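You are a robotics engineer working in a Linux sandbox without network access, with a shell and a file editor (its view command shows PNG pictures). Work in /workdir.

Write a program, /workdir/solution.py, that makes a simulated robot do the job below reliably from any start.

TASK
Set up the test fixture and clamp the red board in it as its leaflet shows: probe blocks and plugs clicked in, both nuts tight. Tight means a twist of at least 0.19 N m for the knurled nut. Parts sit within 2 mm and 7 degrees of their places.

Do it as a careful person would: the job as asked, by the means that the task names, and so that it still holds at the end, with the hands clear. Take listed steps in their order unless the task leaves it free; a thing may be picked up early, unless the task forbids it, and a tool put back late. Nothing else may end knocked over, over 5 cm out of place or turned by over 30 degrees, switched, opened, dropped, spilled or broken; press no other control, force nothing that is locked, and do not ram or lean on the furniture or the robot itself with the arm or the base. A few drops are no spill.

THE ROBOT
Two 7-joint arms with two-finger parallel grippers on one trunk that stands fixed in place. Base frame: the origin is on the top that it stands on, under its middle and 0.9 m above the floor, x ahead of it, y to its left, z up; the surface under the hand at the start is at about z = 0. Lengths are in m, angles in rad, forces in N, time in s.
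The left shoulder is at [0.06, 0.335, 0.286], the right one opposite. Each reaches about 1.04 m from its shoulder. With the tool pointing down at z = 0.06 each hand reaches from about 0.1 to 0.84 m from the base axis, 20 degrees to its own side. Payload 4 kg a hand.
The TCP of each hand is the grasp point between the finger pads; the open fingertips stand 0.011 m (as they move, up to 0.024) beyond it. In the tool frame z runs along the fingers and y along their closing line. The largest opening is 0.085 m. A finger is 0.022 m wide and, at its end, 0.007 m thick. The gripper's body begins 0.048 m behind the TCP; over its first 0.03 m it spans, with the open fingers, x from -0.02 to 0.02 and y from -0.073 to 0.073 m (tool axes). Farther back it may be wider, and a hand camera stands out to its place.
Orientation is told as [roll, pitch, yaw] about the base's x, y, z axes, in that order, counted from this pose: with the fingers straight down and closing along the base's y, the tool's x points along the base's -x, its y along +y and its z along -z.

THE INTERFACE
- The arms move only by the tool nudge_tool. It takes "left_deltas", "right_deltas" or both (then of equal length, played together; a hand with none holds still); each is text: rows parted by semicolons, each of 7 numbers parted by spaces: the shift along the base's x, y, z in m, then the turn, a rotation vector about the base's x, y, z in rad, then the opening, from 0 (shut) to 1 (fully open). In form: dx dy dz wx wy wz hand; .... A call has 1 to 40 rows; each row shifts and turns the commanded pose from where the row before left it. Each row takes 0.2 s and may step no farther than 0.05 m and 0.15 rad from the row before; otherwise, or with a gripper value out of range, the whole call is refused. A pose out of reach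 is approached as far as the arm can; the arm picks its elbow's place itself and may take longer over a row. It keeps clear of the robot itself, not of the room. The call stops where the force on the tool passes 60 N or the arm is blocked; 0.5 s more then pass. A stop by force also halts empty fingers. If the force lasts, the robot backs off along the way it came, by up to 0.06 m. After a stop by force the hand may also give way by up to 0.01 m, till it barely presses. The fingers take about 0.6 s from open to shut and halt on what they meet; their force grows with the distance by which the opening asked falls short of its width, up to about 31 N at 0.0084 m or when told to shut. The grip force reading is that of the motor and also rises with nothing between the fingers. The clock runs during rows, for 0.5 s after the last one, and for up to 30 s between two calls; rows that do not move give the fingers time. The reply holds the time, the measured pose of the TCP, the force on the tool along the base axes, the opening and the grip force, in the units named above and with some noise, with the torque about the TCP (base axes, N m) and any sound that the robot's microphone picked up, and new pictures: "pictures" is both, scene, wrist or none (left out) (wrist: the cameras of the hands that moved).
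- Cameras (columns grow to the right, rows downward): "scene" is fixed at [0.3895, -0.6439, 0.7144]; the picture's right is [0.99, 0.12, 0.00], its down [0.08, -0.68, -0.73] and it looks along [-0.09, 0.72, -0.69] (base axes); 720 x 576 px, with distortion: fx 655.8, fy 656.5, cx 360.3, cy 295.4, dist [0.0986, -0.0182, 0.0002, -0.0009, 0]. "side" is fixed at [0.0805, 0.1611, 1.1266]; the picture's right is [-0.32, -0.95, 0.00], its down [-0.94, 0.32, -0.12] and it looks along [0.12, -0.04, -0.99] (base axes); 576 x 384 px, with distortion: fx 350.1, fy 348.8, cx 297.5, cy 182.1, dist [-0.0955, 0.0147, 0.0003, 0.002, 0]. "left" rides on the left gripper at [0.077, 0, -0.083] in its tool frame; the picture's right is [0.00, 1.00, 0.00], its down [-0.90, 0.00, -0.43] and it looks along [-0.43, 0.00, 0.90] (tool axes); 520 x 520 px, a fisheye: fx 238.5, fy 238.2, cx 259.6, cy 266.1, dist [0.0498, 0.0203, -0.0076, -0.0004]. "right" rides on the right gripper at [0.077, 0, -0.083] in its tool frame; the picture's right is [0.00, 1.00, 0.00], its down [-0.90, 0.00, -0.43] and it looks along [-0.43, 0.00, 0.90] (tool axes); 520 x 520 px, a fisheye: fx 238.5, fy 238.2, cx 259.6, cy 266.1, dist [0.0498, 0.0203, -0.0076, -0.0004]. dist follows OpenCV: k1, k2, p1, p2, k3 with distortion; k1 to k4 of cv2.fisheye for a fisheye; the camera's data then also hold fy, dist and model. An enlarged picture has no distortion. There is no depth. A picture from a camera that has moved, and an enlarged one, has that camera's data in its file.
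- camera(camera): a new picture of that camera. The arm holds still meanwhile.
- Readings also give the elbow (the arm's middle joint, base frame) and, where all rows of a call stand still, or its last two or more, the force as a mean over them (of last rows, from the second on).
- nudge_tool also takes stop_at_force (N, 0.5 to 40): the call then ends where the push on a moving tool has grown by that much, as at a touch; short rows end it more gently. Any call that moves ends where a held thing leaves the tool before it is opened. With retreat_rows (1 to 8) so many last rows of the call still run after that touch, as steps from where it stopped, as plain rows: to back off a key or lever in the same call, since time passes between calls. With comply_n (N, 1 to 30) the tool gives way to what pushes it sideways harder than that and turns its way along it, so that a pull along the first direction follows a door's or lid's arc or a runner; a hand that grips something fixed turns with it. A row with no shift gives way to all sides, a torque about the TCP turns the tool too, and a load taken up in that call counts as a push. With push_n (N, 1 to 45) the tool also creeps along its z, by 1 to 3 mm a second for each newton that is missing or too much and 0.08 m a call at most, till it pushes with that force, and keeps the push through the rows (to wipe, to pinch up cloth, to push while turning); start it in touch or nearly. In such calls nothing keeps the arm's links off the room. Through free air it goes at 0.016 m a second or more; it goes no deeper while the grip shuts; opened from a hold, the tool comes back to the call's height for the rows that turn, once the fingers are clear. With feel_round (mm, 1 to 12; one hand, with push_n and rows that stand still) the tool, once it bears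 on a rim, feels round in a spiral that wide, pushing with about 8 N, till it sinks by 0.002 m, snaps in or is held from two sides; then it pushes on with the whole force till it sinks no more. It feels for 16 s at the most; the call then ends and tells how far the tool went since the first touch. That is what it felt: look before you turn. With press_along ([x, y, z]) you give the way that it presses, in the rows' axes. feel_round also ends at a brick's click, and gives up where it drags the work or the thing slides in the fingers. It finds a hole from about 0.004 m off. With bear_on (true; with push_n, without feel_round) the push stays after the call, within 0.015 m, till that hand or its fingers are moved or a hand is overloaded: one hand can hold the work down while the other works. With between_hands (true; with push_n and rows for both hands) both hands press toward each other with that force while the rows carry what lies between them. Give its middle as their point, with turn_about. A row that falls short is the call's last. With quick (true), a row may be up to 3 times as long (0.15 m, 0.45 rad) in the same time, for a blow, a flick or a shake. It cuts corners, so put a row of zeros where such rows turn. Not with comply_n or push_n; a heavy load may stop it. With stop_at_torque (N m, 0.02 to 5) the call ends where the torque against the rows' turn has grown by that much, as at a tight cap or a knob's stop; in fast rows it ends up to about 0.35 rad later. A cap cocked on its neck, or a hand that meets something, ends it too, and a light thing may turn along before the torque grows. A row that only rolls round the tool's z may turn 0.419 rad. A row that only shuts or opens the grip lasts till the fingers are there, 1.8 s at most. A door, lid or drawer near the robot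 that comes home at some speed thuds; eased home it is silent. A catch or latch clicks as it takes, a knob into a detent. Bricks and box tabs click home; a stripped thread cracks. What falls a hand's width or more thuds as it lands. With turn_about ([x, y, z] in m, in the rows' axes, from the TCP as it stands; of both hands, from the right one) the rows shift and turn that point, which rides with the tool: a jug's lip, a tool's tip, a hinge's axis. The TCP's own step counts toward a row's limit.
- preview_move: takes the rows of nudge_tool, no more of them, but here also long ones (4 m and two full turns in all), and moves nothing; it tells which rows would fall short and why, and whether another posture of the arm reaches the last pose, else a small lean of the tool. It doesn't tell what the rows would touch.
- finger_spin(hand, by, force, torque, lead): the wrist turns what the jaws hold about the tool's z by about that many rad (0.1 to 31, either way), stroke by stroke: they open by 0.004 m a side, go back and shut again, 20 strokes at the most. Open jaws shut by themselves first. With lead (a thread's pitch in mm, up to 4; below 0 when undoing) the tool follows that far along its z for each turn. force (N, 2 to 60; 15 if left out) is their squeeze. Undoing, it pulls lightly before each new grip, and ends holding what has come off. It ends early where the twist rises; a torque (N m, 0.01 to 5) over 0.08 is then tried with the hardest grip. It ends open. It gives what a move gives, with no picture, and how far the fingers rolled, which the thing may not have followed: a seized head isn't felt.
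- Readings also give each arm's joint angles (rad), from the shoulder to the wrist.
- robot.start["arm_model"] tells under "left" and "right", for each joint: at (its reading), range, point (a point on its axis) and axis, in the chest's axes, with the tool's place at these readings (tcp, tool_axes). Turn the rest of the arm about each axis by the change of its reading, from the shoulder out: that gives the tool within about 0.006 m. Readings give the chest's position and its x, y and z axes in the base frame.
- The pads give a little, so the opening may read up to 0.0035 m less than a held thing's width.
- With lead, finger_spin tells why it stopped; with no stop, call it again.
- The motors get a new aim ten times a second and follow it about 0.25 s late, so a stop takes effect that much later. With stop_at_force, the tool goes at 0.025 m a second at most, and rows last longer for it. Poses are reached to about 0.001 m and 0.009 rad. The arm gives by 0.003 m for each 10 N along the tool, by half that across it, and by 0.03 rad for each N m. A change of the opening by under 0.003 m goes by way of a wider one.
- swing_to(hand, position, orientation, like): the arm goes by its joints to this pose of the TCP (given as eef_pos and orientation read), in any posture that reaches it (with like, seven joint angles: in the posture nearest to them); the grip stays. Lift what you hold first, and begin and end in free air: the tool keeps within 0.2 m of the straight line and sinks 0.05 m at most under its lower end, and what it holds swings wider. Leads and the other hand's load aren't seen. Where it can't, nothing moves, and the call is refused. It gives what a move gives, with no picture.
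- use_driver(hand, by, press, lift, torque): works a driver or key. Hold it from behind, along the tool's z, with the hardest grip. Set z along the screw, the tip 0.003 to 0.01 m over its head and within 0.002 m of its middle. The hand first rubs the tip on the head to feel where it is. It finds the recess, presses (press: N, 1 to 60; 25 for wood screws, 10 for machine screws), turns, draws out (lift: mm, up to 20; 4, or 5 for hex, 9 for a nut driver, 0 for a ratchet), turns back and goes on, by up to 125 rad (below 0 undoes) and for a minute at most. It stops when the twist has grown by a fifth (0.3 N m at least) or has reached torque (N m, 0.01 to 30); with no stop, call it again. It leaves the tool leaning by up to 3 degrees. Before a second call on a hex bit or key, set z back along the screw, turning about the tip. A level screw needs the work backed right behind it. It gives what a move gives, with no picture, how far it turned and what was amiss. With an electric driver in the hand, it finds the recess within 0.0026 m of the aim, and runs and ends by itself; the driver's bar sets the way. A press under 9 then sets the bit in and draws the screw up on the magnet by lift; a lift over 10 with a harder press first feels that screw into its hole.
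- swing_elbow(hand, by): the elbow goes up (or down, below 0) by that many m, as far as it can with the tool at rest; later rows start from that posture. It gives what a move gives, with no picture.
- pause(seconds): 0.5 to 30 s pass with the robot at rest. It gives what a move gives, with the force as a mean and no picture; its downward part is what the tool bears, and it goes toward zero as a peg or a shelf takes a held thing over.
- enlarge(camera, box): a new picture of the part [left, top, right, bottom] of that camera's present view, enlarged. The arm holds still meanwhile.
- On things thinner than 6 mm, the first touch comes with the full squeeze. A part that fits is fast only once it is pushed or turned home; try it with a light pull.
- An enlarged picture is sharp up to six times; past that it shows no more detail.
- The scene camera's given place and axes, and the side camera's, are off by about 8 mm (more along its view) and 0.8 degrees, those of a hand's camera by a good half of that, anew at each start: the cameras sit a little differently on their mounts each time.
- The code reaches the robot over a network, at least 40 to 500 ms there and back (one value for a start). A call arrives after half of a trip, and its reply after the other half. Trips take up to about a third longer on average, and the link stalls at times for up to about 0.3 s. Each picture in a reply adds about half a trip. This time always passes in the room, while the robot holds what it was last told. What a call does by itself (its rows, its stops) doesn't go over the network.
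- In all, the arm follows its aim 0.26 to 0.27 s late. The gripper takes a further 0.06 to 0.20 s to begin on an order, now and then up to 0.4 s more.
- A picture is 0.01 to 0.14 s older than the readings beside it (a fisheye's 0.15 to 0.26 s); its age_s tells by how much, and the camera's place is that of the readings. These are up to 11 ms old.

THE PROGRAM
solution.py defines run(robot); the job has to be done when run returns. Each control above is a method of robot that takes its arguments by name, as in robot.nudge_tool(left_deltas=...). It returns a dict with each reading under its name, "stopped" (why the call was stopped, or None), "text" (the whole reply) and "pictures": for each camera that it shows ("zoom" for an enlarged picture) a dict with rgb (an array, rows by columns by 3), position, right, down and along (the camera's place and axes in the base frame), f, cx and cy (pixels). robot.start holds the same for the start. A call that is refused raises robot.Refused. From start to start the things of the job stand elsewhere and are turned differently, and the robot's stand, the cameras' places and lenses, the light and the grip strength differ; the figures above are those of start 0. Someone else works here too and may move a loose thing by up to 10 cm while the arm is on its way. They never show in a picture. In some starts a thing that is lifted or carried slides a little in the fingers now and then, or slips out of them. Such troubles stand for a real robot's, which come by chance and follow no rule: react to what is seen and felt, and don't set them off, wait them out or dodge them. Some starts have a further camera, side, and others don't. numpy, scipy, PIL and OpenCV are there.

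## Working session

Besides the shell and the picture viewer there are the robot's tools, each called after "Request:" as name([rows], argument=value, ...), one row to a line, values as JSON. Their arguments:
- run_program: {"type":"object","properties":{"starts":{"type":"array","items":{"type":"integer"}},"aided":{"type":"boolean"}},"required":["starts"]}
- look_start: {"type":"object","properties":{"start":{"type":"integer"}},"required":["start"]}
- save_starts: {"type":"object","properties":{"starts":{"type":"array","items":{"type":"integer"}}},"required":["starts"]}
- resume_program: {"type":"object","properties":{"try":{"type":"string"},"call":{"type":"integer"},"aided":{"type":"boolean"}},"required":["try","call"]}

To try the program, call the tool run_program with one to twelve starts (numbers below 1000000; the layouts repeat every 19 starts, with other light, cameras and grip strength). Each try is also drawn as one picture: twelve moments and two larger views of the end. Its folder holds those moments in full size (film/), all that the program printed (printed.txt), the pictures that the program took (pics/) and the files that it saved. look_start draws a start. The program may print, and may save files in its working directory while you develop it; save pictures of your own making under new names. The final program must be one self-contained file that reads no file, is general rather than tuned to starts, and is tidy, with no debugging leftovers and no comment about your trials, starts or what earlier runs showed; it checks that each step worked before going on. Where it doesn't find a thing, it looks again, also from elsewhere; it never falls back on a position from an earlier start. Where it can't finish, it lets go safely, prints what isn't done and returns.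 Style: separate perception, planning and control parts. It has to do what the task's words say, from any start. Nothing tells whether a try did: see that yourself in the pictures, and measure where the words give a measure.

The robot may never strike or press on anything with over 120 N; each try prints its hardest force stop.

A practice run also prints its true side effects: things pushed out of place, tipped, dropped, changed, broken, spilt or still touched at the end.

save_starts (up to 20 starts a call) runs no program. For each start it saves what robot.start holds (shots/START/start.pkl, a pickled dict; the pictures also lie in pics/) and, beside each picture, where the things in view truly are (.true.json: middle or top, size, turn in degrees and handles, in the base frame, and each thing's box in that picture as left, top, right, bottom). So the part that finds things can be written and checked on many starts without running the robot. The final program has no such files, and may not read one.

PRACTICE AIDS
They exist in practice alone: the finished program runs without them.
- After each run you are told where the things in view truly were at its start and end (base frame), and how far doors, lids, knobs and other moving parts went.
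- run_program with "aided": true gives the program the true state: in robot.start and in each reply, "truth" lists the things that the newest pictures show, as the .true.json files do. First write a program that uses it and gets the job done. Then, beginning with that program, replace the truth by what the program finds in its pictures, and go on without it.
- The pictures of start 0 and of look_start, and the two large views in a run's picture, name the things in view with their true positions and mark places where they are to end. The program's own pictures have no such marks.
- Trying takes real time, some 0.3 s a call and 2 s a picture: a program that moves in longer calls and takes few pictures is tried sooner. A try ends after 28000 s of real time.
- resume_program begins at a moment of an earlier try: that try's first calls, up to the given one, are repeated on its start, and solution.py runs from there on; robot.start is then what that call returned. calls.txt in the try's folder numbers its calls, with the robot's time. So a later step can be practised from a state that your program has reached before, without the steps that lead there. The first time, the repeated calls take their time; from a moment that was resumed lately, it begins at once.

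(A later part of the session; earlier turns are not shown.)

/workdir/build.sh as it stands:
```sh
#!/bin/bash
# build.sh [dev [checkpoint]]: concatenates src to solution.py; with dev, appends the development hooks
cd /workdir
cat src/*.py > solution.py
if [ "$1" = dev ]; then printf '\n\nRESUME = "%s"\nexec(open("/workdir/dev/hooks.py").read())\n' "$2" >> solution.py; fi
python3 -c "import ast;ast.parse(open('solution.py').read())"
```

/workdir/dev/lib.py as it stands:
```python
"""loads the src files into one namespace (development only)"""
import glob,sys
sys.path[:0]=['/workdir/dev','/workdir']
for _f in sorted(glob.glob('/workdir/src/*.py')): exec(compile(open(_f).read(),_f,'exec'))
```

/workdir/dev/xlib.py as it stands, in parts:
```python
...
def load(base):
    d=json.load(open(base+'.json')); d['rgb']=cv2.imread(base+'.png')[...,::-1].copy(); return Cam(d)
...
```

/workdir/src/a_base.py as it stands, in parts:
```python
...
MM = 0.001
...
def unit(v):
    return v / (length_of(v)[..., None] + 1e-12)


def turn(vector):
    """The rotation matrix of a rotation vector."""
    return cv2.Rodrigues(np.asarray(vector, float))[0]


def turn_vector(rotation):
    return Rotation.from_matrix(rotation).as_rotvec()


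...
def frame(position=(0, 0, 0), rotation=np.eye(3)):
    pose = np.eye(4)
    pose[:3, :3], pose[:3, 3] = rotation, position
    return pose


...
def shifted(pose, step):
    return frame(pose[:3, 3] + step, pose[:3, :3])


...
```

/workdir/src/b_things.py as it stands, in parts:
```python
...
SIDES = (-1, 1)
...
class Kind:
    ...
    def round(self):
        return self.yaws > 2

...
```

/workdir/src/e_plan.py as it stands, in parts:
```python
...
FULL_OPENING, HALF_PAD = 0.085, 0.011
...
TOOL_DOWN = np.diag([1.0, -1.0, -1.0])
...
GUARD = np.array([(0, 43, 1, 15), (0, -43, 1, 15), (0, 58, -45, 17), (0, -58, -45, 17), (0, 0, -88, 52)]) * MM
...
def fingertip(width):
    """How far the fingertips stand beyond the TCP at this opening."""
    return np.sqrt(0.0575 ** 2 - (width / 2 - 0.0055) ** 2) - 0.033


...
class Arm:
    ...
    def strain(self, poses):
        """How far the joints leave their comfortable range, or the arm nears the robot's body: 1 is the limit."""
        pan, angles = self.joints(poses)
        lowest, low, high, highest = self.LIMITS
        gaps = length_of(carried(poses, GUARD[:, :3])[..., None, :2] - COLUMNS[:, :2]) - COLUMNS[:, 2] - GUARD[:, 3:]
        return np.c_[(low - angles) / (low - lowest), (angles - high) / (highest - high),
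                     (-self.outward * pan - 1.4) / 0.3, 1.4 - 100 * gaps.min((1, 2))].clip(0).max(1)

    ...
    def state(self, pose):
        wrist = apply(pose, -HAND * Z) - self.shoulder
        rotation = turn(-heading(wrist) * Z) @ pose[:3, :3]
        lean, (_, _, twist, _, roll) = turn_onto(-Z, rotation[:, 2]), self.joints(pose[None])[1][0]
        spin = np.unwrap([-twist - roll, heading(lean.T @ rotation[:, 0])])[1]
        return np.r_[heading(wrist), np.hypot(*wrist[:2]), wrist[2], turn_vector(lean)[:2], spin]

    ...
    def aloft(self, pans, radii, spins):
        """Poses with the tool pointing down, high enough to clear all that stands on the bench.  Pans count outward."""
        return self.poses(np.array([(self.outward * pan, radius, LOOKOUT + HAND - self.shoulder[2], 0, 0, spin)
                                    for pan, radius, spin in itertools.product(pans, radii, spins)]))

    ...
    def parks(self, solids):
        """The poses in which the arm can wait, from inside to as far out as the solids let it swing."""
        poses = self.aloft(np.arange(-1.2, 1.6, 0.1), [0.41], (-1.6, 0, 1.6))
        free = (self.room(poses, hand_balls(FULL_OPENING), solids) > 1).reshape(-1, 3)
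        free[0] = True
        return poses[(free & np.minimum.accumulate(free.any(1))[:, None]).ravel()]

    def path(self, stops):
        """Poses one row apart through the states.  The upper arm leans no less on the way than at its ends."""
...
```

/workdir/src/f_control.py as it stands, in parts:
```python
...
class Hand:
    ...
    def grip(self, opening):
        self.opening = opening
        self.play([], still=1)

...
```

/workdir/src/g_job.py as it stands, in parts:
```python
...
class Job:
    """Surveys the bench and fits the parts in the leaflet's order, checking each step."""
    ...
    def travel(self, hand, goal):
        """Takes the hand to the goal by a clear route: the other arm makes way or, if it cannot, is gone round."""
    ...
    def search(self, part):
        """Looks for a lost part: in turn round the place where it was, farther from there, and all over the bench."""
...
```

View /workdir/pics/m.png

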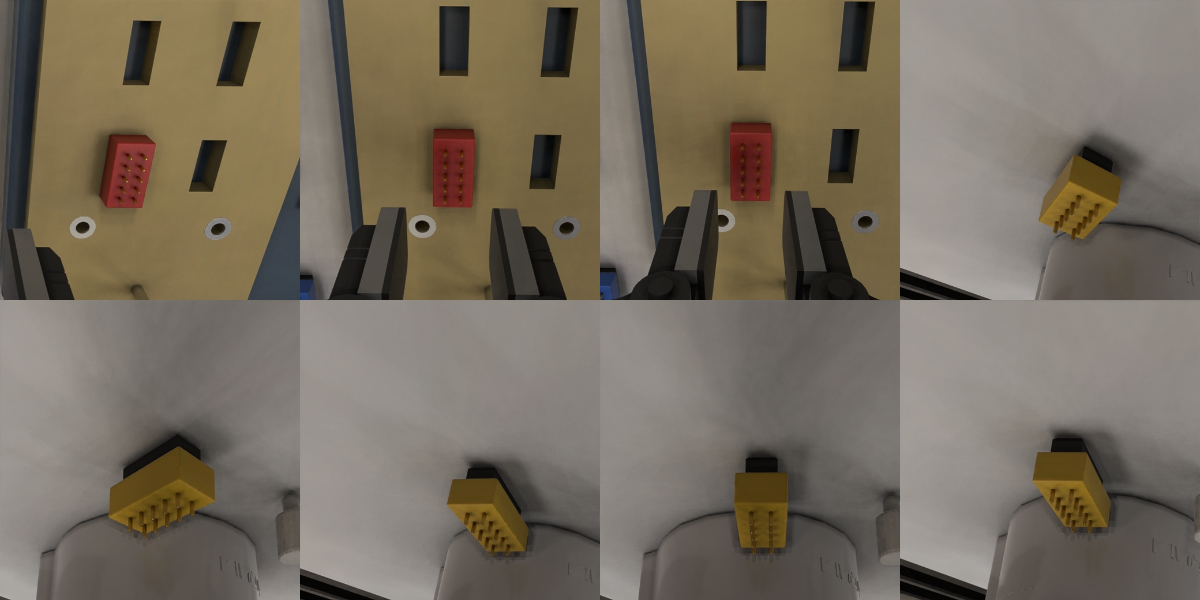

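Request:
run_program(starts=[217])

```text
start 217: the program ran to its end; ended at 227 s after 133 calls; force stops 0; side effects: none; picture: runs/032_start217/film.png
truly, at the start (base frame, m): test fixture middle [0.362, 0.13, 0.047], turned -90.0 degrees; locating pin middle [0.53, 0.25, 0.016], turned 111.0 degrees; support post middle [0.13, 0.354, 0.012], turned 8.0 degrees; stop sleeve middle [0.315, 0.465, 0.02], turned -41.0 degrees; locating pin middle [0.538, 0.434, 0.016], turned -88.0 degrees; support post middle [0.354, 0.405, 0.016], turned -110.0 degrees; stop sleeve middle [0.507, 0.103, 0.02], turned 30.0 degrees; sensor board middle [0.183, 0.168, 0.007], turned -27.0 degrees; pressure plate middle [0.411, -0.184, 0.026], turned -111.0 degrees; probe block middle [0.52, 0.315, 0.012], turned -71.0 degrees; probe block middle [0.1, 0.396, 0.012], turned -165.0 degrees; probe block middle [0.484, 0.256, 0.012], turned 90.0 degrees; probe block middle [0.076, 0.194, 0.012], turned -109.0 degrees; knurled nut middle [0.499, 0.176, 0.008], turned 2.0 degrees; knurled nut middle [0.415, 0.336, 0.02], turned 1.0 degrees; coding plug middle [0.482, -0.019, 0.016], turned 125.0 degrees
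truly, at the end (base frame, m): test fixture middle [0.362, 0.13, 0.047], turned -90.0 degrees; locating pin middle [0.53, 0.25, 0.016], turned 111.0 degrees; support post middle [0.13, 0.354, 0.012], turned 8.0 degrees; stop sleeve middle [0.315, 0.465, 0.02], turned -41.0 degrees; locating pin middle [0.538, 0.434, 0.016], turned -88.0 degrees; support post middle [0.354, 0.405, 0.016], turned -110.0 degrees; stop sleeve middle [0.507, 0.103, 0.02], turned 30.0 degrees; sensor board middle [0.183, 0.168, 0.007], turned -27.0 degrees; pressure plate middle [0.411, -0.184, 0.026], turned -111.0 degrees; probe block middle [0.399, 0.154, 0.04], turned -90.0 degrees; probe block middle [0.095, 0.385, 0.012], turned -119.0 degrees; probe block middle [0.484, 0.256, 0.012], turned 90.0 degrees; probe block middle [0.076, 0.194, 0.012], turned -109.0 degrees; knurled nut middle [0.499, 0.176, 0.008], turned 2.0 degrees; knurled nut middle [0.415, 0.336, 0.02], turned 1.0 degrees; coding plug middle [0.482, -0.019, 0.016], turned 125.0 degrees
Stopped (yellow probe block: the left hand was stopped on its way).
Not done: yellow probe block, blue probe block, orange probe block, front locating pin, back locating pin, back support post, front support post, red board, left stop sleeve, right stop sleeve, pressure plate, left knurled nut, right knurled nut, purple plug, white plug.
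```

```bash
cd /workdir; python3 dev/show.py '032_start217' 104 135 -j; ls runs/032_start217 | grep ck; for r in 013_start8 019_start27 020_start46; do python3 dev/show.py $r 'PLAN yellow|PLAN.*post'; done
```

```text
== 032_start217
[104 136s] fixture v004 0.9 144 [-0.1 0 0.1] [0 0 -0.]
[104 136s] seated? v005 0.89 80 [0. 0.1 0] [0.1 0 -0.3]
[104 136s] SEATED red probe block
[104 136s] PLAN yellow probe block L STAGE 3.24 lean 45 45 w 32.2 short 0 real 280
[108 150s] confirm v006 0.56 [-0.1 -0.4 0] [0 0 0.2] at [100.4 395.5 11.6] tilt 0
[111 162s] TROUBLE the fingers missed it
[113 165s] PLAN yellow probe block L STAGE 4.24 lean 45 45 w 32.2 short 0 real 312
[117 178s] confirm v007 0.65 [-5.1 -10.6 0] [0 0 45.7] at [95.2 384.9 11.6] tilt 0
[117 178s] again yellow probe block
[117 178s] PLAN yellow probe block L seat 4.39 lean 45 45 w 15.8 short 0 real 329
[121 193s] l 10 [104. 399.8 92.4] F [-0.4, -0.1, 0.5] w 0.0245 [-0.768, 0.668, 0.386, 2.353, -0.19, 0.965, 0.293] left hand out of reach, approached as far as the arm can: row 8 (row 8: the arm would meet the robot's body; short by 0.009 m and 0.0 rad)
[121 193s] TROUBLE the left hand was stopped on its way
[122 194s] l 5 [103.8 399.4 114.8] F [-0.5, 0.4, 0.0] w 0.0245 [-0.749, 0.593, 0.407, 2.347, -0.159, 1.038, 0.267] left hand out of reach, approached as far as the arm can: row 2 (row 2: the arm would meet the robot's body; short by 0.01 m and 0.0 rad)
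[122 194s] PLAN yellow probe block L seat 5.39 lean 45 45 w 15.8 short 0 real 345
[125 206s] l 10 [104. 399.4 91.3] F [-0.7, -0.3, 0.4] w 0.0245 [-0.766, 0.674, 0.38, 2.351, -0.188, 0.962, 0.283] left hand out of reach, approached as far as the arm can: row 8 (row 8: the arm would meet the robot's body; short by 0.009 m and 0.0 rad)
[125 206s] TROUBLE the left hand was stopped on its way
[126 207s] l 5 [103.9 399.9 104.9] F [1.4, 0.2, 0.5] w 0.0245 [-0.754, 0.628, 0.394, 2.347, -0.169, 1.007, 0.267] left hand out of reach, approached as far as the arm can: row 2 (row 2: the arm would meet the robot's body; short by 0.017 m and 0.0 rad)
[126 207s] PLAN yellow probe block L seat 6.39 lean 45 45 w 15.8 short 0 real 360
[129 218s] l 10 [103.5 400. 89.4] F [0.1, 0.8, -0.1] w 0.0245 [-0.757, 0.675, 0.394, 2.358, -0.197, 0.951, 0.304] left hand out of reach, approached as far as the arm can: row 8 (row 8: the arm would meet the robot's body; short by 0.008 m and 0.0 rad)
[129 218s] TROUBLE the left hand was stopped on its way
[130 219s] l 5 [103. 399.3 90.3] F [-1.2, 0.6, -0.6] w 0.0245 [-0.757, 0.674, 0.396, 2.358, -0.197, 0.953, 0.302] left hand out of reach, approached as far as the arm can: row 1 (row 1: the arm would meet the robot's body; short by 0.016 m and 0.0 rad)
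[130 219s] TROUBLE yellow probe block: the left hand was stopped on its way
[133 227s] END real 375
ck104.pkl
ck113.pkl
ck117.pkl
ck122.pkl
ck126.pkl
ck88.pkl
== 013_start8
== 019_start27
== 020_start46
[92 119s] PLAN yellow probe block L STAGE 3.28 lean 45 45 w 33.6 short 0 real 397
[104 151s] PLAN yellow probe block L seat 0.24 lean 0 0 w 15.8 short 0 real 430
[230 385s] PLAN back support post L seat 1.51 lean 45 45 w 12.0 short 0 real 752
[237 400s] PLAN back support post R seat 1.75 lean 27 27 w 12.0 short 0 real 771
[242 415s] PLAN back support post L seat 0.24 lean 17 9 w 12.0 short 0 real 790
[259 446s] PLAN front support post L seat 1.5 lean 45 45 w 12.0 short 0 real 833
```

```bash
cd /workdir; grep -l "preview_move" dev/*.py runs/*/solution.py | head -20; cat exp.sh; grep -l GUARD dev/*.py
```

```text
dev/exp_probe.py
runs/006_start0/solution.py
#!/bin/bash
# exp.sh file [checkpoint]: dev build with an experiment exec'd after the hooks
cd /workdir; ./build.sh dev "$2"; printf 'exec(open("/workdir/dev/%s").read())\n' "$1" >> solution.py
```

```bash
cd /workdir; cat dev/exp_probe.py; ls runs/006_start0 | head -20; head -c 2500 runs/006_start0/out.txt; grep -h "meet the robot" runs/0[12]*/out.txt runs/030*/out.txt | wc -l; grep -c "meet the robot" runs/0[12]*/out.txt runs/030*/out.txt | grep -v ":0"; cat dev/ckw.py
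```

```text
def rows_to(hand, poses, opening):
    return "; ".join(" ".join(f"{v:.5f}" for v in (*(b-a)[:3,3], *turn_vector(b[:3,:3]@a[:3,:3].T), opening)) for a,b in zip([hand.pose,*poses],poses))
def run(robot):
    spy=_S['spy']=Spy(robot); job=Job(spy); w=job.world; w.furnishings=[]; L,R=job.hands; res=[]
    def pose(base,phi,r,z,lean,spin,side=0):
        out=turn(Z*phi)@X
        return frame(np.array(base)+r*out+z*Z, turn(np.cross(Z,out)*lean)@turn(out*side)@turn(Z*(phi+spin))@TOOL_DOWN)
    def probe(hand,base,phi,z,lean,spin,side=0,near=0.04):
        P=lambda r:pose(base,phi,r,z,lean,spin,side)
        ok=[r for r in np.arange(near,0.221,0.01) if hand.arm.strain(np.array([P(r)]))[0]<0.95]
        if len(ok)<6 or max(ok)<0.14: return
        a,b=P(max(ok)),P(min(ok))
        way=list(hand.arm.path([hand.arm.state(hand.pose),hand.arm.state(shifted(a,(0.15-z)*Z))]))
        way=way[3::4]+[way[-1],a,b]
        try: t=robot.preview_move(**{hand.side+'_deltas':rows_to(hand,way,0.3)})['text']
        except robot.Refused as e: t='REFUSED '+str(e)
        res.append(dict(side=hand.side,base=base,phi=phi,z=z,lean=lean,spin=spin,near=min(ok),n=len(way),text=t,a=a,b=b))
        pickle.dump(res,open('probe.pkl','wb'))
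    job.travel(L,L.arm.aloft([1.3],[0.41],[0.])[0]); job.travel(R,R.arm.aloft([0.6],[0.41],[0.])[0])
    for phi,lean,spin in itertools.product((-1.5,-1.0,-0.5,0,0.6),np.radians([0,20,40]),np.radians([0,45,90])): probe(R,(0,0,0),phi,0.035,lean,spin,near=0.02)
    for phi,lean,spin,side in itertools.product((-1.0,0,0.8,1.6),np.radians([40,55]),np.radians([30,90]),(0,0.4)): probe(R,(0.06,-0.33,0),phi,0.035,lean,spin,side)
    job.travel(R,R.arm.aloft([-1.0],[0.41],[0.])[0]); job.travel(L,L.arm.aloft([0.],[0.41],[0.])[0])
    for phi,lean,spin in itertools.product((1.5,1.0,0.5),np.radians([0,20,40]),np.radians([0,90])): probe(L,(0,0,0),phi,0.035,lean,spin,near=0.02)
    for phi,lean,spin,side in itertools.product((0.2,1.0),np.radians([35,55]),np.radians([-45,20,45]),(-0.5,0,0.5)): probe(L,(0.06,0.33,0),phi,0.035,lean,spin,side)
    log('n',len(res))
calls.txt
film.png
log.pkl
out.txt
printed.txt
solution.py
0.5 0 0 0 0 0 1 -> {'stopped': None, 'text': 'right hand would fall short: row 1 (row 1: joint 6 at its end (1 is at the shoulder); short by 0.267 m and 0.0 rad; no clear posture reaches the last pose from here)', 'right hand would fall short': 'row 1 (row 1: joint 6 at its end (1 is at the shoulder); short by 0.267 m and 0.0 rad; no clear posture reaches the last pose from here)', 'pictures': {}} 0.6
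0 0.5 -0.1 0 0 0 1 -> {'stopped': None, 'text': 'right hand would fall short: row 1 (row 1: joint 4 at its end (1 is at the shoulder); short by 0.232 m and 0.0 rad; no clear posture reaches the last pose from here)', 'right hand would fall short': 'row 1 (row 1: joint 4 at its end (1 is at the shoulder); short by 0.232 m and 0.0 rad; no clear posture reaches the last pose from here)', 'pictures': {}} 0.83
-0.2 0.3 -0.3 0 0 0 1;-0.1 0 0 0 0 0 1 -> {'stopped': None, 'text': 'right hand would fall short: row 1, 2 (row 1: the arm would meet the other arm; short by 0.015 m and 0.0 rad; no clear posture reaches the last pose from here)', 'right hand would fall short': 'row 1, 2 (row 1: the arm would meet the other arm; short by 0.015 m and 0.0 rad; no clear posture reaches the last pose from here)', 'pictures': {}} 0.78
0 0 0 0 0 2 1 -> {'stopped': None, 'text': 'right hand would fall short: row 1 (row 1: joint 6, 7 at its end (1 is at the shoulder); short by 0.002 m and 0.384 rad; another posture of the arm reaches the last pose)', 'right hand would fall short': 'row 1 (row 1: joint 6, 7 at its end (1 is at the shoulder); short by 0.002 m and 0.384 rad; another posture of the arm reaches the last pose)', 'pictures': {}} 0.55
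-0.3 0 -0.3 0 0 0 1 -> {'stopped': None, 'text': "right hand would fall short: row 1 (row 1: the arm would meet the robot's body; short by 0.024 m and 0.0 rad; no clear posture reaches the last pose from here; it does with the tool turned by [0.0, 0.262, 0.0] rad about the base axes)", 'right hand would fall short': "row 1 (row 1: the arm would meet the robot's body; short by 0.024 m and 0.0 rad; no clear posture reaches the last pose from here; it does with the tool turned by [0.0, 0.262, 0.0] rad about the base axes)", 'pictures': {}} 0.62
0 0 0 0 0 -3 1;0 0 0 0 0 -2 1;0 0 -0.3 0 0 0 1 -> {'stopped': None, 'text': 'every row is in reach', 'every row is in reach': '', 'pictures': {}} 0.28
-0.2 -0.25 -0.3 0 0 0 1 -> {'stopped': None, 'text': 'right hand would fall short: row 1 (row 1: joint 4 at its end (1 is at the shoulder); short by 0.095 m27
runs/017_start27/out.txt:17
runs/017_start33/out.txt:2
runs/020_start46/out.txt:4
runs/030_start202/out.txt:1
runs/030_start207/out.txt:3
"""worlds from checkpoints (development only)"""
from kept import *
FURN=[LEAFLET,BIN,SPOOL,LARGE_TRAY,SMALL_TRAY,LEAFLET_STAND,BENCH]
def arms_of(st):
    out=[]
    for side in('left','right'):
        a,b=st['arm_model'][side]['point'][:2]; out.append(Arm(np.array(st['chest position'])+[a[0],a[1],b[2]]))
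    return out
def world_at(a):
    run,k=a.split(':'); folder=f'/workdir/runs/{run.replace("_","_start")}'
    ck=pickle.load(open(f'{folder}/ck{k}.pkl','rb')); st=pickle.load(open(folder+'/start.pkl','rb'))
    w=World(arms_of(st),ck['fixture']); w.middle,w.area,w.doubts=ck['middle'],ck['area'],ck['doubts']; w.furnishings=[(FURN[k],p) for k,p in ck['furn']]
    for p,d in zip(w.parts,ck['parts']): p.__dict__.update(d)
    return w,ck
def name_of(shape):
    return next((k for k,v in globals().items() if v is shape and k.isupper()),None) or next((k for k,v in KN.items() if v.shape is shape),'?')
def worst(arm,poses,balls,solids):
    r=[(arm.room(poses,balls,[s]),name_of(s[0])) for s in solids]; f,n=min(r,key=lambda x:x[0].min()); return f"{n} {f.min():.2f}@{f.argmin()}/{len(poses)}"
```

```bash
cd /workdir; ls runs/*/probe.pkl; grep -l probe.pkl dev/*.py; for r in 020_start46 030_start202 030_start207; do python3 dev/show.py $r "meet the robot" | cut -c1-230; done; f=$(grep -l probe.pkl dev/t*.py | tail -1); cat $f
```

```text
runs/018_start27/probe.pkl
runs/019_start27/probe.pkl
dev/exp_probe.py
== 020_start46
[235 398s] l 4 [138.9 358.9 81.6] F [0.1, 0.5, -0.2] w 0.0208 left hand out of reach, approached as far as the arm can: row 1 (row 1: the arm would meet the robot's body; short by 0.009 m and 0.0 rad)
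[236 399s] l 7 {'stop_at_force': 6} [138.6 359.1 73.6] F [0.2, -1.0, 0.3] w 0.0208 left hand out of reach, approached as far as the arm can: row 2 (row 2: the arm would meet the robot's body; short by 0.009 m and 0.0 rad)
[237 400s] l 5 [138.5 359.1 78.6] F [0.3, -0.1, 0.1] w 0.0208 left hand out of reach, approached as far as the arm can: row 1 (row 1: the arm would meet the robot's body; short by 0.011 m and 0.0 rad)
[241 413s] r 5 [138.9 343.7 104.5] F [-1.4, 0.0, -0.2] w 0.0207 right hand out of reach, approached as far as the arm can: row 3 (row 3: the arm would meet the robot's body; short by 0.019 m and 0.0 rad)
== 030_start202
[127 228s] r 4 [70.7 252. 80.6] F [0.1, 1.0, 0.8] w 0.0422 right hand out of reach, approached as far as the arm can: row 1 (row 1: the arm would meet the robot's body; short by 0.007 m and 0.0 rad)
== 030_start207
[261 509s] r 4 [141.7 327.7 88.] F [-0.2, 1.0, -0.2] w 0.0267 right hand out of reach, approached as far as the arm can: row 1 (row 1: the arm would meet the robot's body; short by 0.008 m and 0.0 rad)
[262 510s] r 7 {'stop_at_force': 6} [141.7 326.6 78.7] F [-0.8, 0.0, 0.2] w 0.0267 right hand out of reach, approached as far as the arm can: row 2 (row 2: the arm would meet the robot's body; short by 0.01 m and 0.0 rad)
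[263 511s] r 5 [141.8 326.6 82.5] F [-0.1, -0.7, 0.2] w 0.0267 right hand out of reach, approached as far as the arm can: row 1 (row 1: the arm would meet the robot's body; short by 0.014 m and 0.0 rad)
```

```bash
cd /workdir; cat > dev/exp_probe2.py <<'E'
def rows_to(hand, poses, opening):
    return "; ".join(" ".join(f"{v:.5f}" for v in (*(b-a)[:3,3], *turn_vector(b[:3,:3]@a[:3,:3].T), opening)) for a,b in zip([hand.pose,*poses],poses))
def run(robot):
    spy=_S['spy']=Spy(robot); job=Job(spy); w=job.world; w.furnishings=[]; L,R=job.hands; res=[]
    def pose(base,phi,r,z,lean,spin,side=0):
        out=turn(Z*phi)@X
        return frame(np.array(base)+r*out+z*Z, turn(np.cross(Z,out)*lean)@turn(out*side)@turn(Z*(phi+spin))@TOOL_DOWN)
    def probe(hand,base,phi,z,lean,spin,side=0,near=0.04,rowopen=None):
        P=lambda r:pose(base,phi,r,z,lean,spin,side)
        GUARD[:,3]-=1
        ok=[r for r in np.arange(near,0.221,0.01) if hand.arm.strain(np.array([P(r)]))[0]<0.95]
        GUARD[:,3]+=1
        if len(ok)<6 or max(ok)<0.13 or min(ok)>0.085: return
        a,b=P(min(max(ok),0.17)),P(min(ok))
        way=list(hand.arm.path([hand.arm.state(hand.pose),hand.arm.state(shifted(a,(0.15-z)*Z))]))
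        way=way[3::4]+[way[-1],a,b]; ro=rowopen or hand.opening
        try: t=robot.preview_move(**{hand.side+'_deltas':rows_to(hand,way,ro/FULL_OPENING)})['text']
        except robot.Refused as e: t='REFUSED '+str(e)
        res.append(dict(side=hand.side,base=base,phi=phi,z=z,lean=lean,spin=spin,sidelean=side,near=min(ok),n=len(way),text=t,a=a,b=b,width=hand.width,rowopen=ro,shoulder=L.arm.shoulder))
        pickle.dump(res,open('probe.pkl','wb'))
    B=tuple(L.arm.shoulder*[1,1,0]); log(B,R.arm.shoulder)
    job.travel(R,R.arm.aloft([0.6],[0.41],[0.])[0]); job.travel(L,L.arm.aloft([0.],[0.41],[0.])[0])
    for opening in (0.021,0.045,0.085):
        L.grip(opening)
        for z,lean,spin in itertools.product((0.03,0.09),np.radians([38,48,60]),np.radians([0,30,60,90])): probe(L,B,0.9,z,lean,spin)
        for phi in (-1.2,-0.6,0,0.5,1.5,2.0): probe(L,B,phi,0.03,0.8,0)
        for z in (0.06,0.13,0.17,0.21): probe(L,B,0.9,z,0.8,0)
        for side in (-0.5,0.5): probe(L,B,0.9,0.03,0.8,0,side)
        probe(L,B,0.9,0.03,np.radians(48),0,rowopen=0.085 if opening<0.08 else 0.021)
        probe(L,B,0.9,0.03,np.radians(48),np.pi/2,rowopen=0.085 if opening<0.08 else 0.021)
    job.travel(L,L.arm.aloft([1.3],[0.41],[0.])[0]); job.travel(R,R.arm.aloft([-0.8],[0.41],[0.])[0])
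    for opening in (0.021,0.045):
        R.grip(opening)
        for phi,lean,spin in itertools.product((-1.3,-0.4),np.radians([0,20,40]),np.radians([0,45,90])): probe(R,B,phi,0.03,lean,spin)
        for phi,lean,spin in itertools.product((-0.5,0.3),np.radians([0,20,40]),np.radians([0,90])): probe(R,(0,0,0),phi,0.03,lean,spin,near=0.02)
    log('n',len(res))
E
./exp.sh exp_probe2.py
```

```text
(no output)
```

Request:
run_program(starts=[217], aided=true)

```text
start 217: the program crashed; ended at 33 s after 119 calls; force stops 0; side effects: none; picture: runs/033_start217/film.png
truly, at the start (base frame, m): test fixture middle [0.362, 0.13, 0.047], turned -90.0 degrees; locating pin middle [0.53, 0.25, 0.016], turned 111.0 degrees; support post middle [0.13, 0.354, 0.012], turned 8.0 degrees; stop sleeve middle [0.315, 0.465, 0.02], turned -41.0 degrees; locating pin middle [0.538, 0.434, 0.016], turned -88.0 degrees; support post middle [0.354, 0.405, 0.016], turned -110.0 degrees; stop sleeve middle [0.507, 0.103, 0.02], turned 30.0 degrees; sensor board middle [0.183, 0.168, 0.007], turned -27.0 degrees; pressure plate middle [0.411, -0.184, 0.026], turned -111.0 degrees; probe block middle [0.52, 0.315, 0.012], turned -71.0 degrees; probe block middle [0.1, 0.396, 0.012], turned -165.0 degrees; probe block middle [0.484, 0.256, 0.012], turned 90.0 degrees; probe block middle [0.076, 0.194, 0.012], turned -109.0 degrees; knurled nut middle [0.499, 0.176, 0.008], turned 2.0 degrees; knurled nut middle [0.415, 0.336, 0.02], turned 1.0 degrees; coding plug middle [0.482, -0.019, 0.016], turned 125.0 degrees
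truly, at the end (base frame, m): test fixture middle [0.362, 0.13, 0.047], turned -90.0 degrees; locating pin middle [0.53, 0.25, 0.016], turned 111.0 degrees; support post middle [0.13, 0.354, 0.012], turned 8.0 degrees; stop sleeve middle [0.315, 0.465, 0.02], turned -41.0 degrees; locating pin middle [0.538, 0.434, 0.016], turned -88.0 degrees; support post middle [0.354, 0.405, 0.016], turned -110.0 degrees; stop sleeve middle [0.507, 0.103, 0.02], turned 30.0 degrees; sensor board middle [0.183, 0.168, 0.007], turned -27.0 degrees; pressure plate middle [0.411, -0.184, 0.026], turned -111.0 degrees; probe block middle [0.52, 0.315, 0.012], turned -71.0 degrees; probe block middle [0.1, 0.396, 0.012], turned -165.0 degrees; probe block middle [0.484, 0.256, 0.012], turned 90.0 degrees; probe block middle [0.076, 0.194, 0.012], turned -109.0 degrees; knurled nut middle [0.499, 0.176, 0.008], turned 2.0 degrees; knurled nut middle [0.415, 0.336, 0.02], turned 1.0 degrees; coding plug middle [0.482, -0.019, 0.016], turned 125.0 degrees
Traceback (most recent call last):
  File "<string>", line 31, in run
  File "solution.py", line 1822, in travel
    raise Trouble(f"there is no clear route for the {hand.side} hand")
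<run_path>.Trouble: there is no clear route for the left hand
```

```bash
cd /workdir; cat > dev/probe_read.py <<'E'
from lib import *
import pickle,re,glob,sys
def read(f):
    out=[]
    for r in pickle.load(open(f,'rb')):
        t=r['text']; m=re.search(r"short: row ([\d, ]+) \(row \d+: (.*?); short by ([\d.]+) m",t)
        if 'every row' in t: r['stop']=r['b']; r['hit']=False
        elif m and int(m[1].split(',')[0])==r['n'] and 'meet' in m[2]:
            d=unit(r['a'][:3,3]-r['b'][:3,3]); r['stop']=shifted(r['b'],d*float(m[3])); r['hit']=True; r['why']=m[2]
        else: continue
        r['r']=np.hypot(*(r['stop'][:2,3]-r['base'][:2])); out.append(r)
    return out
if __name__=='__main__':
    R=read(glob.glob('/workdir/runs/033*/probe.pkl')[0]); print(R[0]['shoulder'])
    from collections import defaultdict
    T=defaultdict(list)
    for r in R: T[(r['side'][0],'B' if r['base'][0] else 'M',r['phi'],r['z'],round(np.degrees(r['lean'])),round(np.degrees(r['spin'])),r['sidelean'])].append(f"{r['width']*1000:.0f}/{r['rowopen']*1000:.0f}:{r['r']*1000:.0f}{'' if r['hit'] else '-'}")
    for k,v in T.items(): print(*k,'|',*v)
E
OMP_NUM_THREADS=1 python3 dev/probe_read.py
```

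```text
[0.0601 0.33   0.2859]
l B 0.9 0.03 38 0 0 | 21/21:80- 45/45:80- 85/85:80-
l B 0.9 0.03 38 30 0 | 21/21:80- 45/45:84 85/85:80-
l B 0.9 0.03 38 60 0 | 21/21:86 45/45:95 85/85:101
l B 0.9 0.03 38 90 0 | 21/21:87 45/45:95 85/85:105
l B 0.9 0.03 48 0 0 | 21/21:73 21/85:73 45/45:69 45/85:69 85/85:53 85/21:53
l B 0.9 0.03 48 30 0 | 21/21:82 45/45:87 85/85:76
l B 0.9 0.03 48 60 0 | 21/21:87 45/45:95 85/85:97
l B 0.9 0.03 48 90 0 | 21/21:87 21/85:87 45/45:94 45/85:94 85/85:99 85/21:99
l B 0.9 0.03 60 0 0 | 21/21:78 45/45:73 85/85:52
l B 0.9 0.03 60 30 0 | 21/21:87 45/45:87 85/85:73
l B 0.9 0.03 60 60 0 | 21/21:89 45/45:93 85/85:90
l B 0.9 0.03 60 90 0 | 21/21:87 45/45:91 85/85:93
l B 0.9 0.09 38 0 0 | 21/21:83 45/45:76 85/85:70-
l B 0.9 0.09 38 30 0 | 21/21:87 45/45:89 85/85:81
l B 0.9 0.09 38 60 0 | 21/21:90 45/45:97 85/85:101
l B 0.9 0.09 38 90 0 | 21/21:87 45/45:95 85/85:105
l B 0.9 0.09 48 0 0 | 21/21:83 45/45:77 85/85:55
l B 0.9 0.09 48 30 0 | 21/21:89 45/45:89 85/85:78
l B 0.9 0.09 48 60 0 | 21/21:90 45/45:96 85/85:97
l B 0.9 0.09 48 90 0 | 21/21:87 45/45:94 85/85:100
l B 0.9 0.09 60 0 0 | 21/21:84 45/45:78 85/85:54
l B 0.9 0.09 60 30 0 | 21/21:87 45/45:86 85/85:72
l B 0.9 0.09 60 60 0 | 21/21:90 45/45:93 85/85:90
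l B 0.9 0.09 60 90 0 | 21/21:87 45/45:92 85/85:93
l B -1.2 0.03 46 0 0 | 21/21:68 45/45:63 85/85:50
l B -0.6 0.03 46 0 0 | 21/21:69 45/45:67 85/85:53
l B 0 0.03 46 0 0 | 21/21:70 45/45:67 85/85:54
l B 0.5 0.03 46 0 0 | 21/21:72 45/45:69 85/85:54
l B 1.5 0.03 46 0 0 | 21/21:70 45/45:67 85/85:55
l B 2.0 0.03 46 0 0 | 21/21:69 45/45:66 85/85:52
l B 0.9 0.06 46 0 0 | 21/21:83 45/45:78 85/85:55
l B 0.9 0.13 46 0 0 | 21/21:84 45/45:77 85/85:55
l B 0.9 0.17 46 0 0 | 21/21:84 45/45:77 85/85:55
l B 0.9 0.21 46 0 0 | 21/21:83 45/45:75 85/85:48
l B 0.9 0.03 46 0 -0.5 | 21/21:71 45/45:68 85/85:48
l B 0.9 0.03 46 0 0.5 | 21/21:72 45/45:68 85/85:52
```

```bash
cd /workdir; python3 - <<'E'
s=open('dev/exp_probe2.py').read()
a=s.index("    job.travel(R,R.arm.aloft([0.6]"); b=s.index("    job.travel(L,L.arm.aloft([1.3]")
s=s[:a]+s[b:]
s=s.replace("job.travel(L,L.arm.aloft([1.3],[0.41],[0.])[0]); job.travel(R,R.arm.aloft([-0.8]","job.travel(L,w.parks[L.arm][-1]); job.travel(R,R.arm.aloft([-0.6]")
s=s.replace("min(ok)>0.085","min(ok)>0.11").replace("(0.021,0.045):","(0.021,0.045,0.085):").replace("(-1.3,-0.4),np.radians([0,20,40])","(-1.3,-0.6),np.radians([0,15,30])")
open('dev/exp_probe3.py','w').write(s)
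E
./exp.sh exp_probe3.py
```

```text
(no output)
```

Request:
run_program(starts=[217], aided=true)

```text
start 217: the program ran to its end; ended at 23 s after 86 calls; force stops 0; side effects: none; picture: runs/034_start217/film.png
truly, at the start (base frame, m): test fixture middle [0.362, 0.13, 0.047], turned -90.0 degrees; locating pin middle [0.53, 0.25, 0.016], turned 111.0 degrees; support post middle [0.13, 0.354, 0.012], turned 8.0 degrees; stop sleeve middle [0.315, 0.465, 0.02], turned -41.0 degrees; locating pin middle [0.538, 0.434, 0.016], turned -88.0 degrees; support post middle [0.354, 0.405, 0.016], turned -110.0 degrees; stop sleeve middle [0.507, 0.103, 0.02], turned 30.0 degrees; sensor board middle [0.183, 0.168, 0.007], turned -27.0 degrees; pressure plate middle [0.411, -0.184, 0.026], turned -111.0 degrees; probe block middle [0.52, 0.315, 0.012], turned -71.0 degrees; probe block middle [0.1, 0.396, 0.012], turned -165.0 degrees; probe block middle [0.484, 0.256, 0.012], turned 90.0 degrees; probe block middle [0.076, 0.194, 0.012], turned -109.0 degrees; knurled nut middle [0.499, 0.176, 0.008], turned 2.0 degrees; knurled nut middle [0.415, 0.336, 0.02], turned 1.0 degrees; coding plug middle [0.482, -0.019, 0.016], turned 125.0 degrees
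truly, at the end (base frame, m): test fixture middle [0.362, 0.13, 0.047], turned -90.0 degrees; locating pin middle [0.53, 0.25, 0.016], turned 111.0 degrees; support post middle [0.13, 0.354, 0.012], turned 8.0 degrees; stop sleeve middle [0.315, 0.465, 0.02], turned -41.0 degrees; locating pin middle [0.538, 0.434, 0.016], turned -88.0 degrees; support post middle [0.354, 0.405, 0.016], turned -110.0 degrees; stop sleeve middle [0.507, 0.103, 0.02], turned 30.0 degrees; sensor board middle [0.183, 0.168, 0.007], turned -27.0 degrees; pressure plate middle [0.411, -0.184, 0.026], turned -111.0 degrees; probe block middle [0.52, 0.315, 0.012], turned -71.0 degrees; probe block middle [0.1, 0.396, 0.012], turned -165.0 degrees; probe block middle [0.484, 0.256, 0.012], turned 90.0 degrees; probe block middle [0.076, 0.194, 0.012], turned -109.0 degrees; knurled nut middle [0.499, 0.176, 0.008], turned 2.0 degrees; knurled nut middle [0.415, 0.336, 0.02], turned 1.0 degrees; coding plug middle [0.482, -0.019, 0.016], turned 125.0 degrees
```

```bash
cd /workdir; sed -i 's/runs\/033\*/runs\/034*/' dev/probe_read.py; OMP_NUM_THREADS=1 python3 dev/probe_read.py
```

```text
[0.0601 0.33   0.2859]
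r B -1.3 0.03 0 0 0 | 21/21:114 45/45:114 85/85:114
r B -1.3 0.03 0 45 0 | 21/21:113 45/45:113 85/85:113
r B -1.3 0.03 0 90 0 | 21/21:119 45/45:121 85/85:128
r B -1.3 0.03 15 0 0 | 21/21:90 45/45:90 85/85:90
r B -1.3 0.03 15 45 0 | 21/21:81 45/45:85 85/85:93
r B -1.3 0.03 15 90 0 | 21/21:98 45/45:100 85/85:115
r B -0.6 0.03 0 0 0 | 21/21:112 45/45:112 85/85:112
r B -0.6 0.03 0 45 0 | 21/21:113 45/45:113 85/85:113
r B -0.6 0.03 0 90 0 | 21/21:122 45/45:125 85/85:131
r B -0.6 0.03 15 0 0 | 21/21:87 45/45:87 85/85:87
r B -0.6 0.03 15 45 0 | 21/21:84 45/45:89 85/85:95
r B -0.6 0.03 15 90 0 | 21/21:102 45/45:104 85/85:118
r B -0.6 0.03 30 0 0 | 21/21:68 45/45:65 85/85:61
r B -0.6 0.03 30 45 0 | 21/21:80 45/45:87 85/85:94
r B -0.6 0.03 30 90 0 | 21/21:83 45/45:94 85/85:106
r M -0.5 0.03 0 0 0 | 21/21:70 45/45:70 85/85:70
r M -0.5 0.03 0 90 0 | 21/21:97 45/45:98 85/85:111
r M -0.5 0.03 20 0 0 | 21/21:66 45/45:63 85/85:48
r M -0.5 0.03 20 90 0 | 21/21:81 45/45:93 85/85:109
r M -0.5 0.03 40 0 0 | 21/21:71 45/45:66 85/85:49
r M -0.5 0.03 40 90 0 | 21/21:84 45/45:91 85/85:80
r M 0.3 0.03 0 0 0 | 21/21:71 45/45:71 85/85:71
r M 0.3 0.03 0 90 0 | 21/21:96 45/45:98 85/85:111
r M 0.3 0.03 20 0 0 | 21/21:67 45/45:62 85/85:48
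r M 0.3 0.03 20 90 0 | 21/21:81 45/45:92 85/85:107
r M 0.3 0.03 40 0 0 | 21/21:70 45/45:67 85/85:50
r M 0.3 0.03 40 90 0 | 21/21:82 45/45:92 85/85:79
```

```bash
cd /workdir; cat > dev/probe_fit.py <<'E'
from probe_read import *
np.set_printoptions(precision=1,suppress=True,linewidth=180)
R=[r for f in sorted(glob.glob('/workdir/runs/0[13][349]*/probe.pkl')) for r in read(f)]
for r in R: r.setdefault('width',0.085)
R=[r for r in R if not r['hit'] or 'body' in r['why']]
P=np.array([r['stop'] for r in R]); W=np.array([r['width'] for r in R]); H=np.array([r['hit'] for r in R]); print(len(R),H.sum())
half,tip=W/2/MM,fingertip(W)/MM
def gaps(v):
    a,b,r1,c,d,e,r2,bz,r3,mx,R0,bx,by,R1,z0=v; o=0*half
    B=np.array([(o,s*(half+a),tip-b,o+r1) for s in SIDES]+[(o,s*(c*half+d),o+e,o+r2) for s in SIDES]+[(o,o,o+bz,o+r3)]).transpose(2,0,1)
    C=np.einsum('nij,nkj->nki',P[:,:3,:3],B[...,:3])+P[:,None,:3,3]/MM
    cols=np.array([(mx,0,R0,-50),(bx,by,R1,z0),(bx,-by,R1,z0)])
    g=np.sqrt(((C[:,:,None,:2]-cols[:,:2])**2).sum(-1)+(cols[:,3]-C[:,:,None,2]).clip(0)**2)-cols[:,2]-B[:,:,None,3]
    return g.min(2)
def res(v): g=gaps(v).min(1); return np.r_[np.where(H,g,np.minimum(g,0)),0.05*(v-v0)]
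v0=np.array([0,10,15,0.3,45,-45,17,-88,52,0,45,65,333,53,54.])
f=least_squares(res,v0,loss='soft_l1'); print(np.round(f.x,2).tolist())
for v in (f.x,):
    g=gaps(v); e=res(v)[:len(R)]; print(np.percentile(e[H],[0,2,10,50,90,98,100]))
    for r,x,k in zip(R,e,g.argmin(1)):
        if abs(x)>3.5: print(r['side'][0],np.round(r['base'][1],2),r['phi'],r['z'],round(np.degrees(r['lean'])),round(np.degrees(r['spin'])),round(r['width']*1000),'r',round(r['r']*1000),'err',round(x,1),'ball',k)
E
OMP_NUM_THREADS=1 python3 dev/probe_fit.py
```

```text
239 233
[1.85, 18.81, 25.39, 0.24, 34.26, -55.31, 27.09, -60.07, 30.0, -6.61, 46.09, 61.7, 332.02, 50.95, 62.57]
[-15.8 -11.   -3.9   0.1   4.7  18.2  26.1]
r 0 -0.5 0.035 20 45 85 r 92 err 7.5 ball 0
r 0 -0.5 0.035 40 90 85 r 80 err -14.6 ball 0
r 0 0 0.035 20 45 85 r 92 err 6.9 ball 0
r 0 0 0.035 40 0 85 r 50 err 4.4 ball 0
r 0 0 0.035 40 90 85 r 78 err -15.8 ball 0
r 0 0.6 0.035 20 45 85 r 92 err 4.4 ball 0
r 0 0.6 0.035 40 90 85 r 80 err -14.9 ball 0
r -0.33 -1.0 0.035 40 90 85 r 104 err -3.9 ball 0
r -0.33 0.8 0.035 40 30 85 r 64 err -5.6 ball 0
r -0.33 0.8 0.035 40 90 85 r 101 err -4.0 ball 0
r -0.33 0.8 0.035 55 30 85 r 58 err -3.7 ball 0
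r -0.33 1.6 0.035 40 30 85 r 61 err -7.1 ball 0
r -0.33 1.6 0.035 40 90 85 r 99 err -4.6 ball 0
l 0.33 0.9 0.03 60 0 21 r 78 err 3.6 ball 1
l 0.33 0.9 0.03 60 30 21 r 87 err 6.6 ball 0
l 0.33 0.9 0.03 60 60 21 r 89 err 4.6 ball 0
l 0.33 0.9 0.09 38 90 21 r 87 err -5.0 ball 0
l 0.33 0.9 0.09 48 90 21 r 87 err -4.2 ball 0
l 0.33 0.9 0.03 48 30 45 r 87 err 4.7 ball 0
l 0.33 0.9 0.03 60 30 45 r 87 err 5.6 ball 0
l 0.33 0.9 0.09 38 90 45 r 95 err -5.0 ball 0
l 0.33 0.9 0.03 46 0 45 r 68 err -4.0 ball 0
l 0.33 0.9 0.03 46 0 45 r 68 err -4.0 ball 1
l 0.33 0.9 0.03 38 90 85 r 105 err -4.1 ball 0
l 0.33 0.9 0.03 48 90 85 r 99 err -3.8 ball 0
l 0.33 0.9 0.09 38 90 85 r 105 err -4.1 ball 0
l 0.33 0.9 0.21 46 0 85 r 48 err -8.9 ball 1
l 0.33 0.9 0.03 46 0 85 r 48 err -6.7 ball 0
l 0.33 0.9 0.03 46 0 85 r 52 err -4.6 ball 1
l 0.33 0.9 0.03 48 90 85 r 99 err -3.8 ball 0
r 0.33 -1.3 0.03 0 45 21 r 113 err 13.6 ball 2
r 0.33 -1.3 0.03 0 90 21 r 119 err 5.7 ball 2
r 0.33 -1.3 0.03 15 0 21 r 90 err 21.9 ball 0
r 0.33 -0.6 0.03 0 90 21 r 122 err 7.0 ball 2
r 0.33 -0.6 0.03 15 0 21 r 87 err 17.6 ball 0
r 0 -0.5 0.03 0 90 21 r 97 err -7.1 ball 2
r 0 -0.5 0.03 40 90 21 r 84 err 5.5 ball 0
r 0 0.3 0.03 0 90 21 r 96 err -7.6 ball 2
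r 0 0.3 0.03 40 90 21 r 82 err 3.9 ball 0
r 0.33 -1.3 0.03 0 45 45 r 113 err 12.2 ball 2
r 0.33 -1.3 0.03 0 90 45 r 121 err 4.7 ball 2
r 0.33 -1.3 0.03 15 0 45 r 90 err 23.6 ball 0
r 0.33 -0.6 0.03 0 90 45 r 125 err 7.1 ball 2
r 0.33 -0.6 0.03 15 0 45 r 87 err 19.2 ball 0
r 0 -0.5 0.03 0 90 45 r 98 err -9.1 ball 2
r 0 -0.5 0.03 40 90 45 r 91 err 4.7 ball 0
r 0 0.3 0.03 0 90 45 r 98 err -8.6 ball 2
r 0 0.3 0.03 40 90 45 r 92 err 6.2 ball 0
r 0.33 -1.3 0.03 0 45 85 r 113 err 10.0 ball 2
r 0.33 -1.3 0.03 0 90 85 r 128 err 6.9 ball 2
r 0.33 -1.3 0.03 15 0 85 r 90 err 26.1 ball 4
r 0.33 -0.6 0.03 0 90 85 r 131 err 8.2 ball 2
r 0.33 -0.6 0.03 15 0 85 r 87 err 21.4 ball 4
r 0.33 -0.6 0.03 30 0 85 r 61 err 4.8 ball 0
r 0.33 -0.6 0.03 30 90 85 r 106 err -4.9 ball 0
r 0 -0.5 0.03 20 90 85 r 109 err 4.4 ball 0
r 0 -0.5 0.03 40 90 85 r 80 err -14.5 ball 0
r 0 0.3 0.03 40 90 85 r 79 err -15.1 ball 0
```

```bash
cd /workdir; cat > dev/probe_fit.py <<'E'
from probe_read import *
np.set_printoptions(precision=1,suppress=True,linewidth=180)
R=[r for f in sorted(glob.glob('/workdir/runs/0[13][349]*/probe.pkl')) for r in read(f)]
for r in R: r.setdefault('width',0.085)
R=[r for r in R if r['hit'] and 'body' in r['why'] and r['lean']>0.5 and r['base'][0] and r['z']<0.2]
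P=np.array([r['stop'] for r in R]); W=np.array([r['width'] for r in R]); print(len(R))
half,tip=W/2/MM,fingertip(W)/MM
def gaps(v):
    x,a,b,bx,by,K,z0=v; o=0*half
    B=np.array([(o+t*x,s*(half+a),tip-b) for s in SIDES for t in SIDES]).transpose(2,0,1)
    C=np.einsum('nij,nkj->nki',P[:,:3,:3],B[...,:3])+P[:,None,:3,3]/MM
    cols=np.array([(bx,by,K,z0),(bx,-by,K,z0)])
    return (np.sqrt(((C[:,:,None,:2]-cols[:,:2])**2).sum(-1)+(cols[:,3]-C[:,:,None,2]).clip(0)**2)-cols[:,2]).min((1,2))
v0=np.array([5,0,10,65,333,68,54.])
f=least_squares(lambda v:np.r_[gaps(v),0.02*(v-v0)],v0,loss='soft_l1'); print(np.round(f.x,1).tolist())
for v in (f.x,[0,0,10,65,333,68,54],[0,0,10,65,333,68,0]):
    e=gaps(v); print(np.percentile(e,[0,2,10,50,90,98,100]), np.percentile(e[P[:,2,3]>0.05],[0,10,50,90,100]))
E
OMP_NUM_THREADS=1 python3 dev/probe_fit.py; cat dev/t23.py
```

```text
140
[7.9, 4.6, 8.6, 64.2, 332.8, 63.0, 56.1]
[-5.8 -4.6 -1.7 -0.1  2.1  3.9  7.7] [-2.1 -1.2 -0.2  0.8  1.2]
[-7.2 -5.5 -3.4 -0.5  2.7  4.1  5.3] [-5.5 -4.4 -0.6  2.1  2.7]
[-21.2 -18.3 -10.1  -2.4   1.6   2.4   2.9] [-5.5 -4.4 -0.6  2.1  2.7]
"""dry runs of whole layouts; with 'drop', each part is first put down at random"""
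from dry import *
import svy,sys
from multiprocessing import Pool
def world(s):
    st=pickle.load(open(f'/workdir/shots/{s}/start.pkl','rb')); w=World(arms_of(st),pickle.load(open(f'prep/{s}.pkl','rb'))[1])
    w.furnishings=[(FURN[k],p) for k,p in pickle.load(open(f'prep/clutter{s}.pkl','rb'))]; w.furnishings+=[(LEAFLET_STAND,p) for sh,p in w.furnishings if sh is LEAFLET]
    for p,q in zip(w.parts,pickle.load(open(f'prep/found{s}.pkl','rb'))): p.pose=q
    poses=[frame(st[n+'_eef_pos'],np.diag([-1.,1,-1])) for n in('left','right')]
    return w,poses
def scatter(w,p,rng):
    for _ in range(500):
        rests=[np.eye(3),*p.kind.rests]; R=turn(rng.uniform(0,6.28)*Z)@rests[rng.integers(len(rests))]
        xy=p.pose[:2,3]+rng.uniform()*(w.seat(p)[:2,3]-p.pose[:2,3])+rng.normal(0,0.05,2); pose=p.kind.shape.resting(R,*xy)
        if distance_from(w.body()+w.furnishings+w.things(p),apply(pose,np.vstack([p.kind.shape.hull,p.kind.shape.points]))).min()>0.001 and xy[0]>-0.03 and xy[1]<w.middle[1,3]+0.32: p.pose=pose; return
def one(a):
    s,seed=a; w,poses=world(s); job=DryJob(w,poses); rng=np.random.default_rng([s,seed]); out=[]; t0=time.time(); bad=0
    for p in w.parts:
        if p.pose is None: p.pose=w.seat(p); p.seated=True; continue
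        if seed and not p.kind.large: scatter(w,p,rng)
        at=f"{KNAME[p.kind]}{mm(p.pose[:2,3]).astype(int)}t{np.degrees(tilt(p.pose)):.0f}"; pose0=p.pose; L=do_part(job,p,8)
        if not p.seated or any(x[0] not in 'LR' for x in L) or (not seed and (len(L)>1 or float(L[0][1:4])>1.2)): out.append(f"  {at} {'' if p.seated else 'FAIL '}"+' '.join(x.replace('there is no ','no ').replace(' for the','')[:200] for x in L[:9]))
        p.pose=w.seat(p); p.seated=True
    print(f"{s}/{seed} rows {sum(h.rows for h in job.hands)} {time.time()-t0:.0f}s",*out,sep='\n',flush=True)
if __name__=='__main__':
    with Pool(2) as P: P.map(one,[(int(s),int(sys.argv[1])) for s in sys.argv[2:] or range(19)],1)
```

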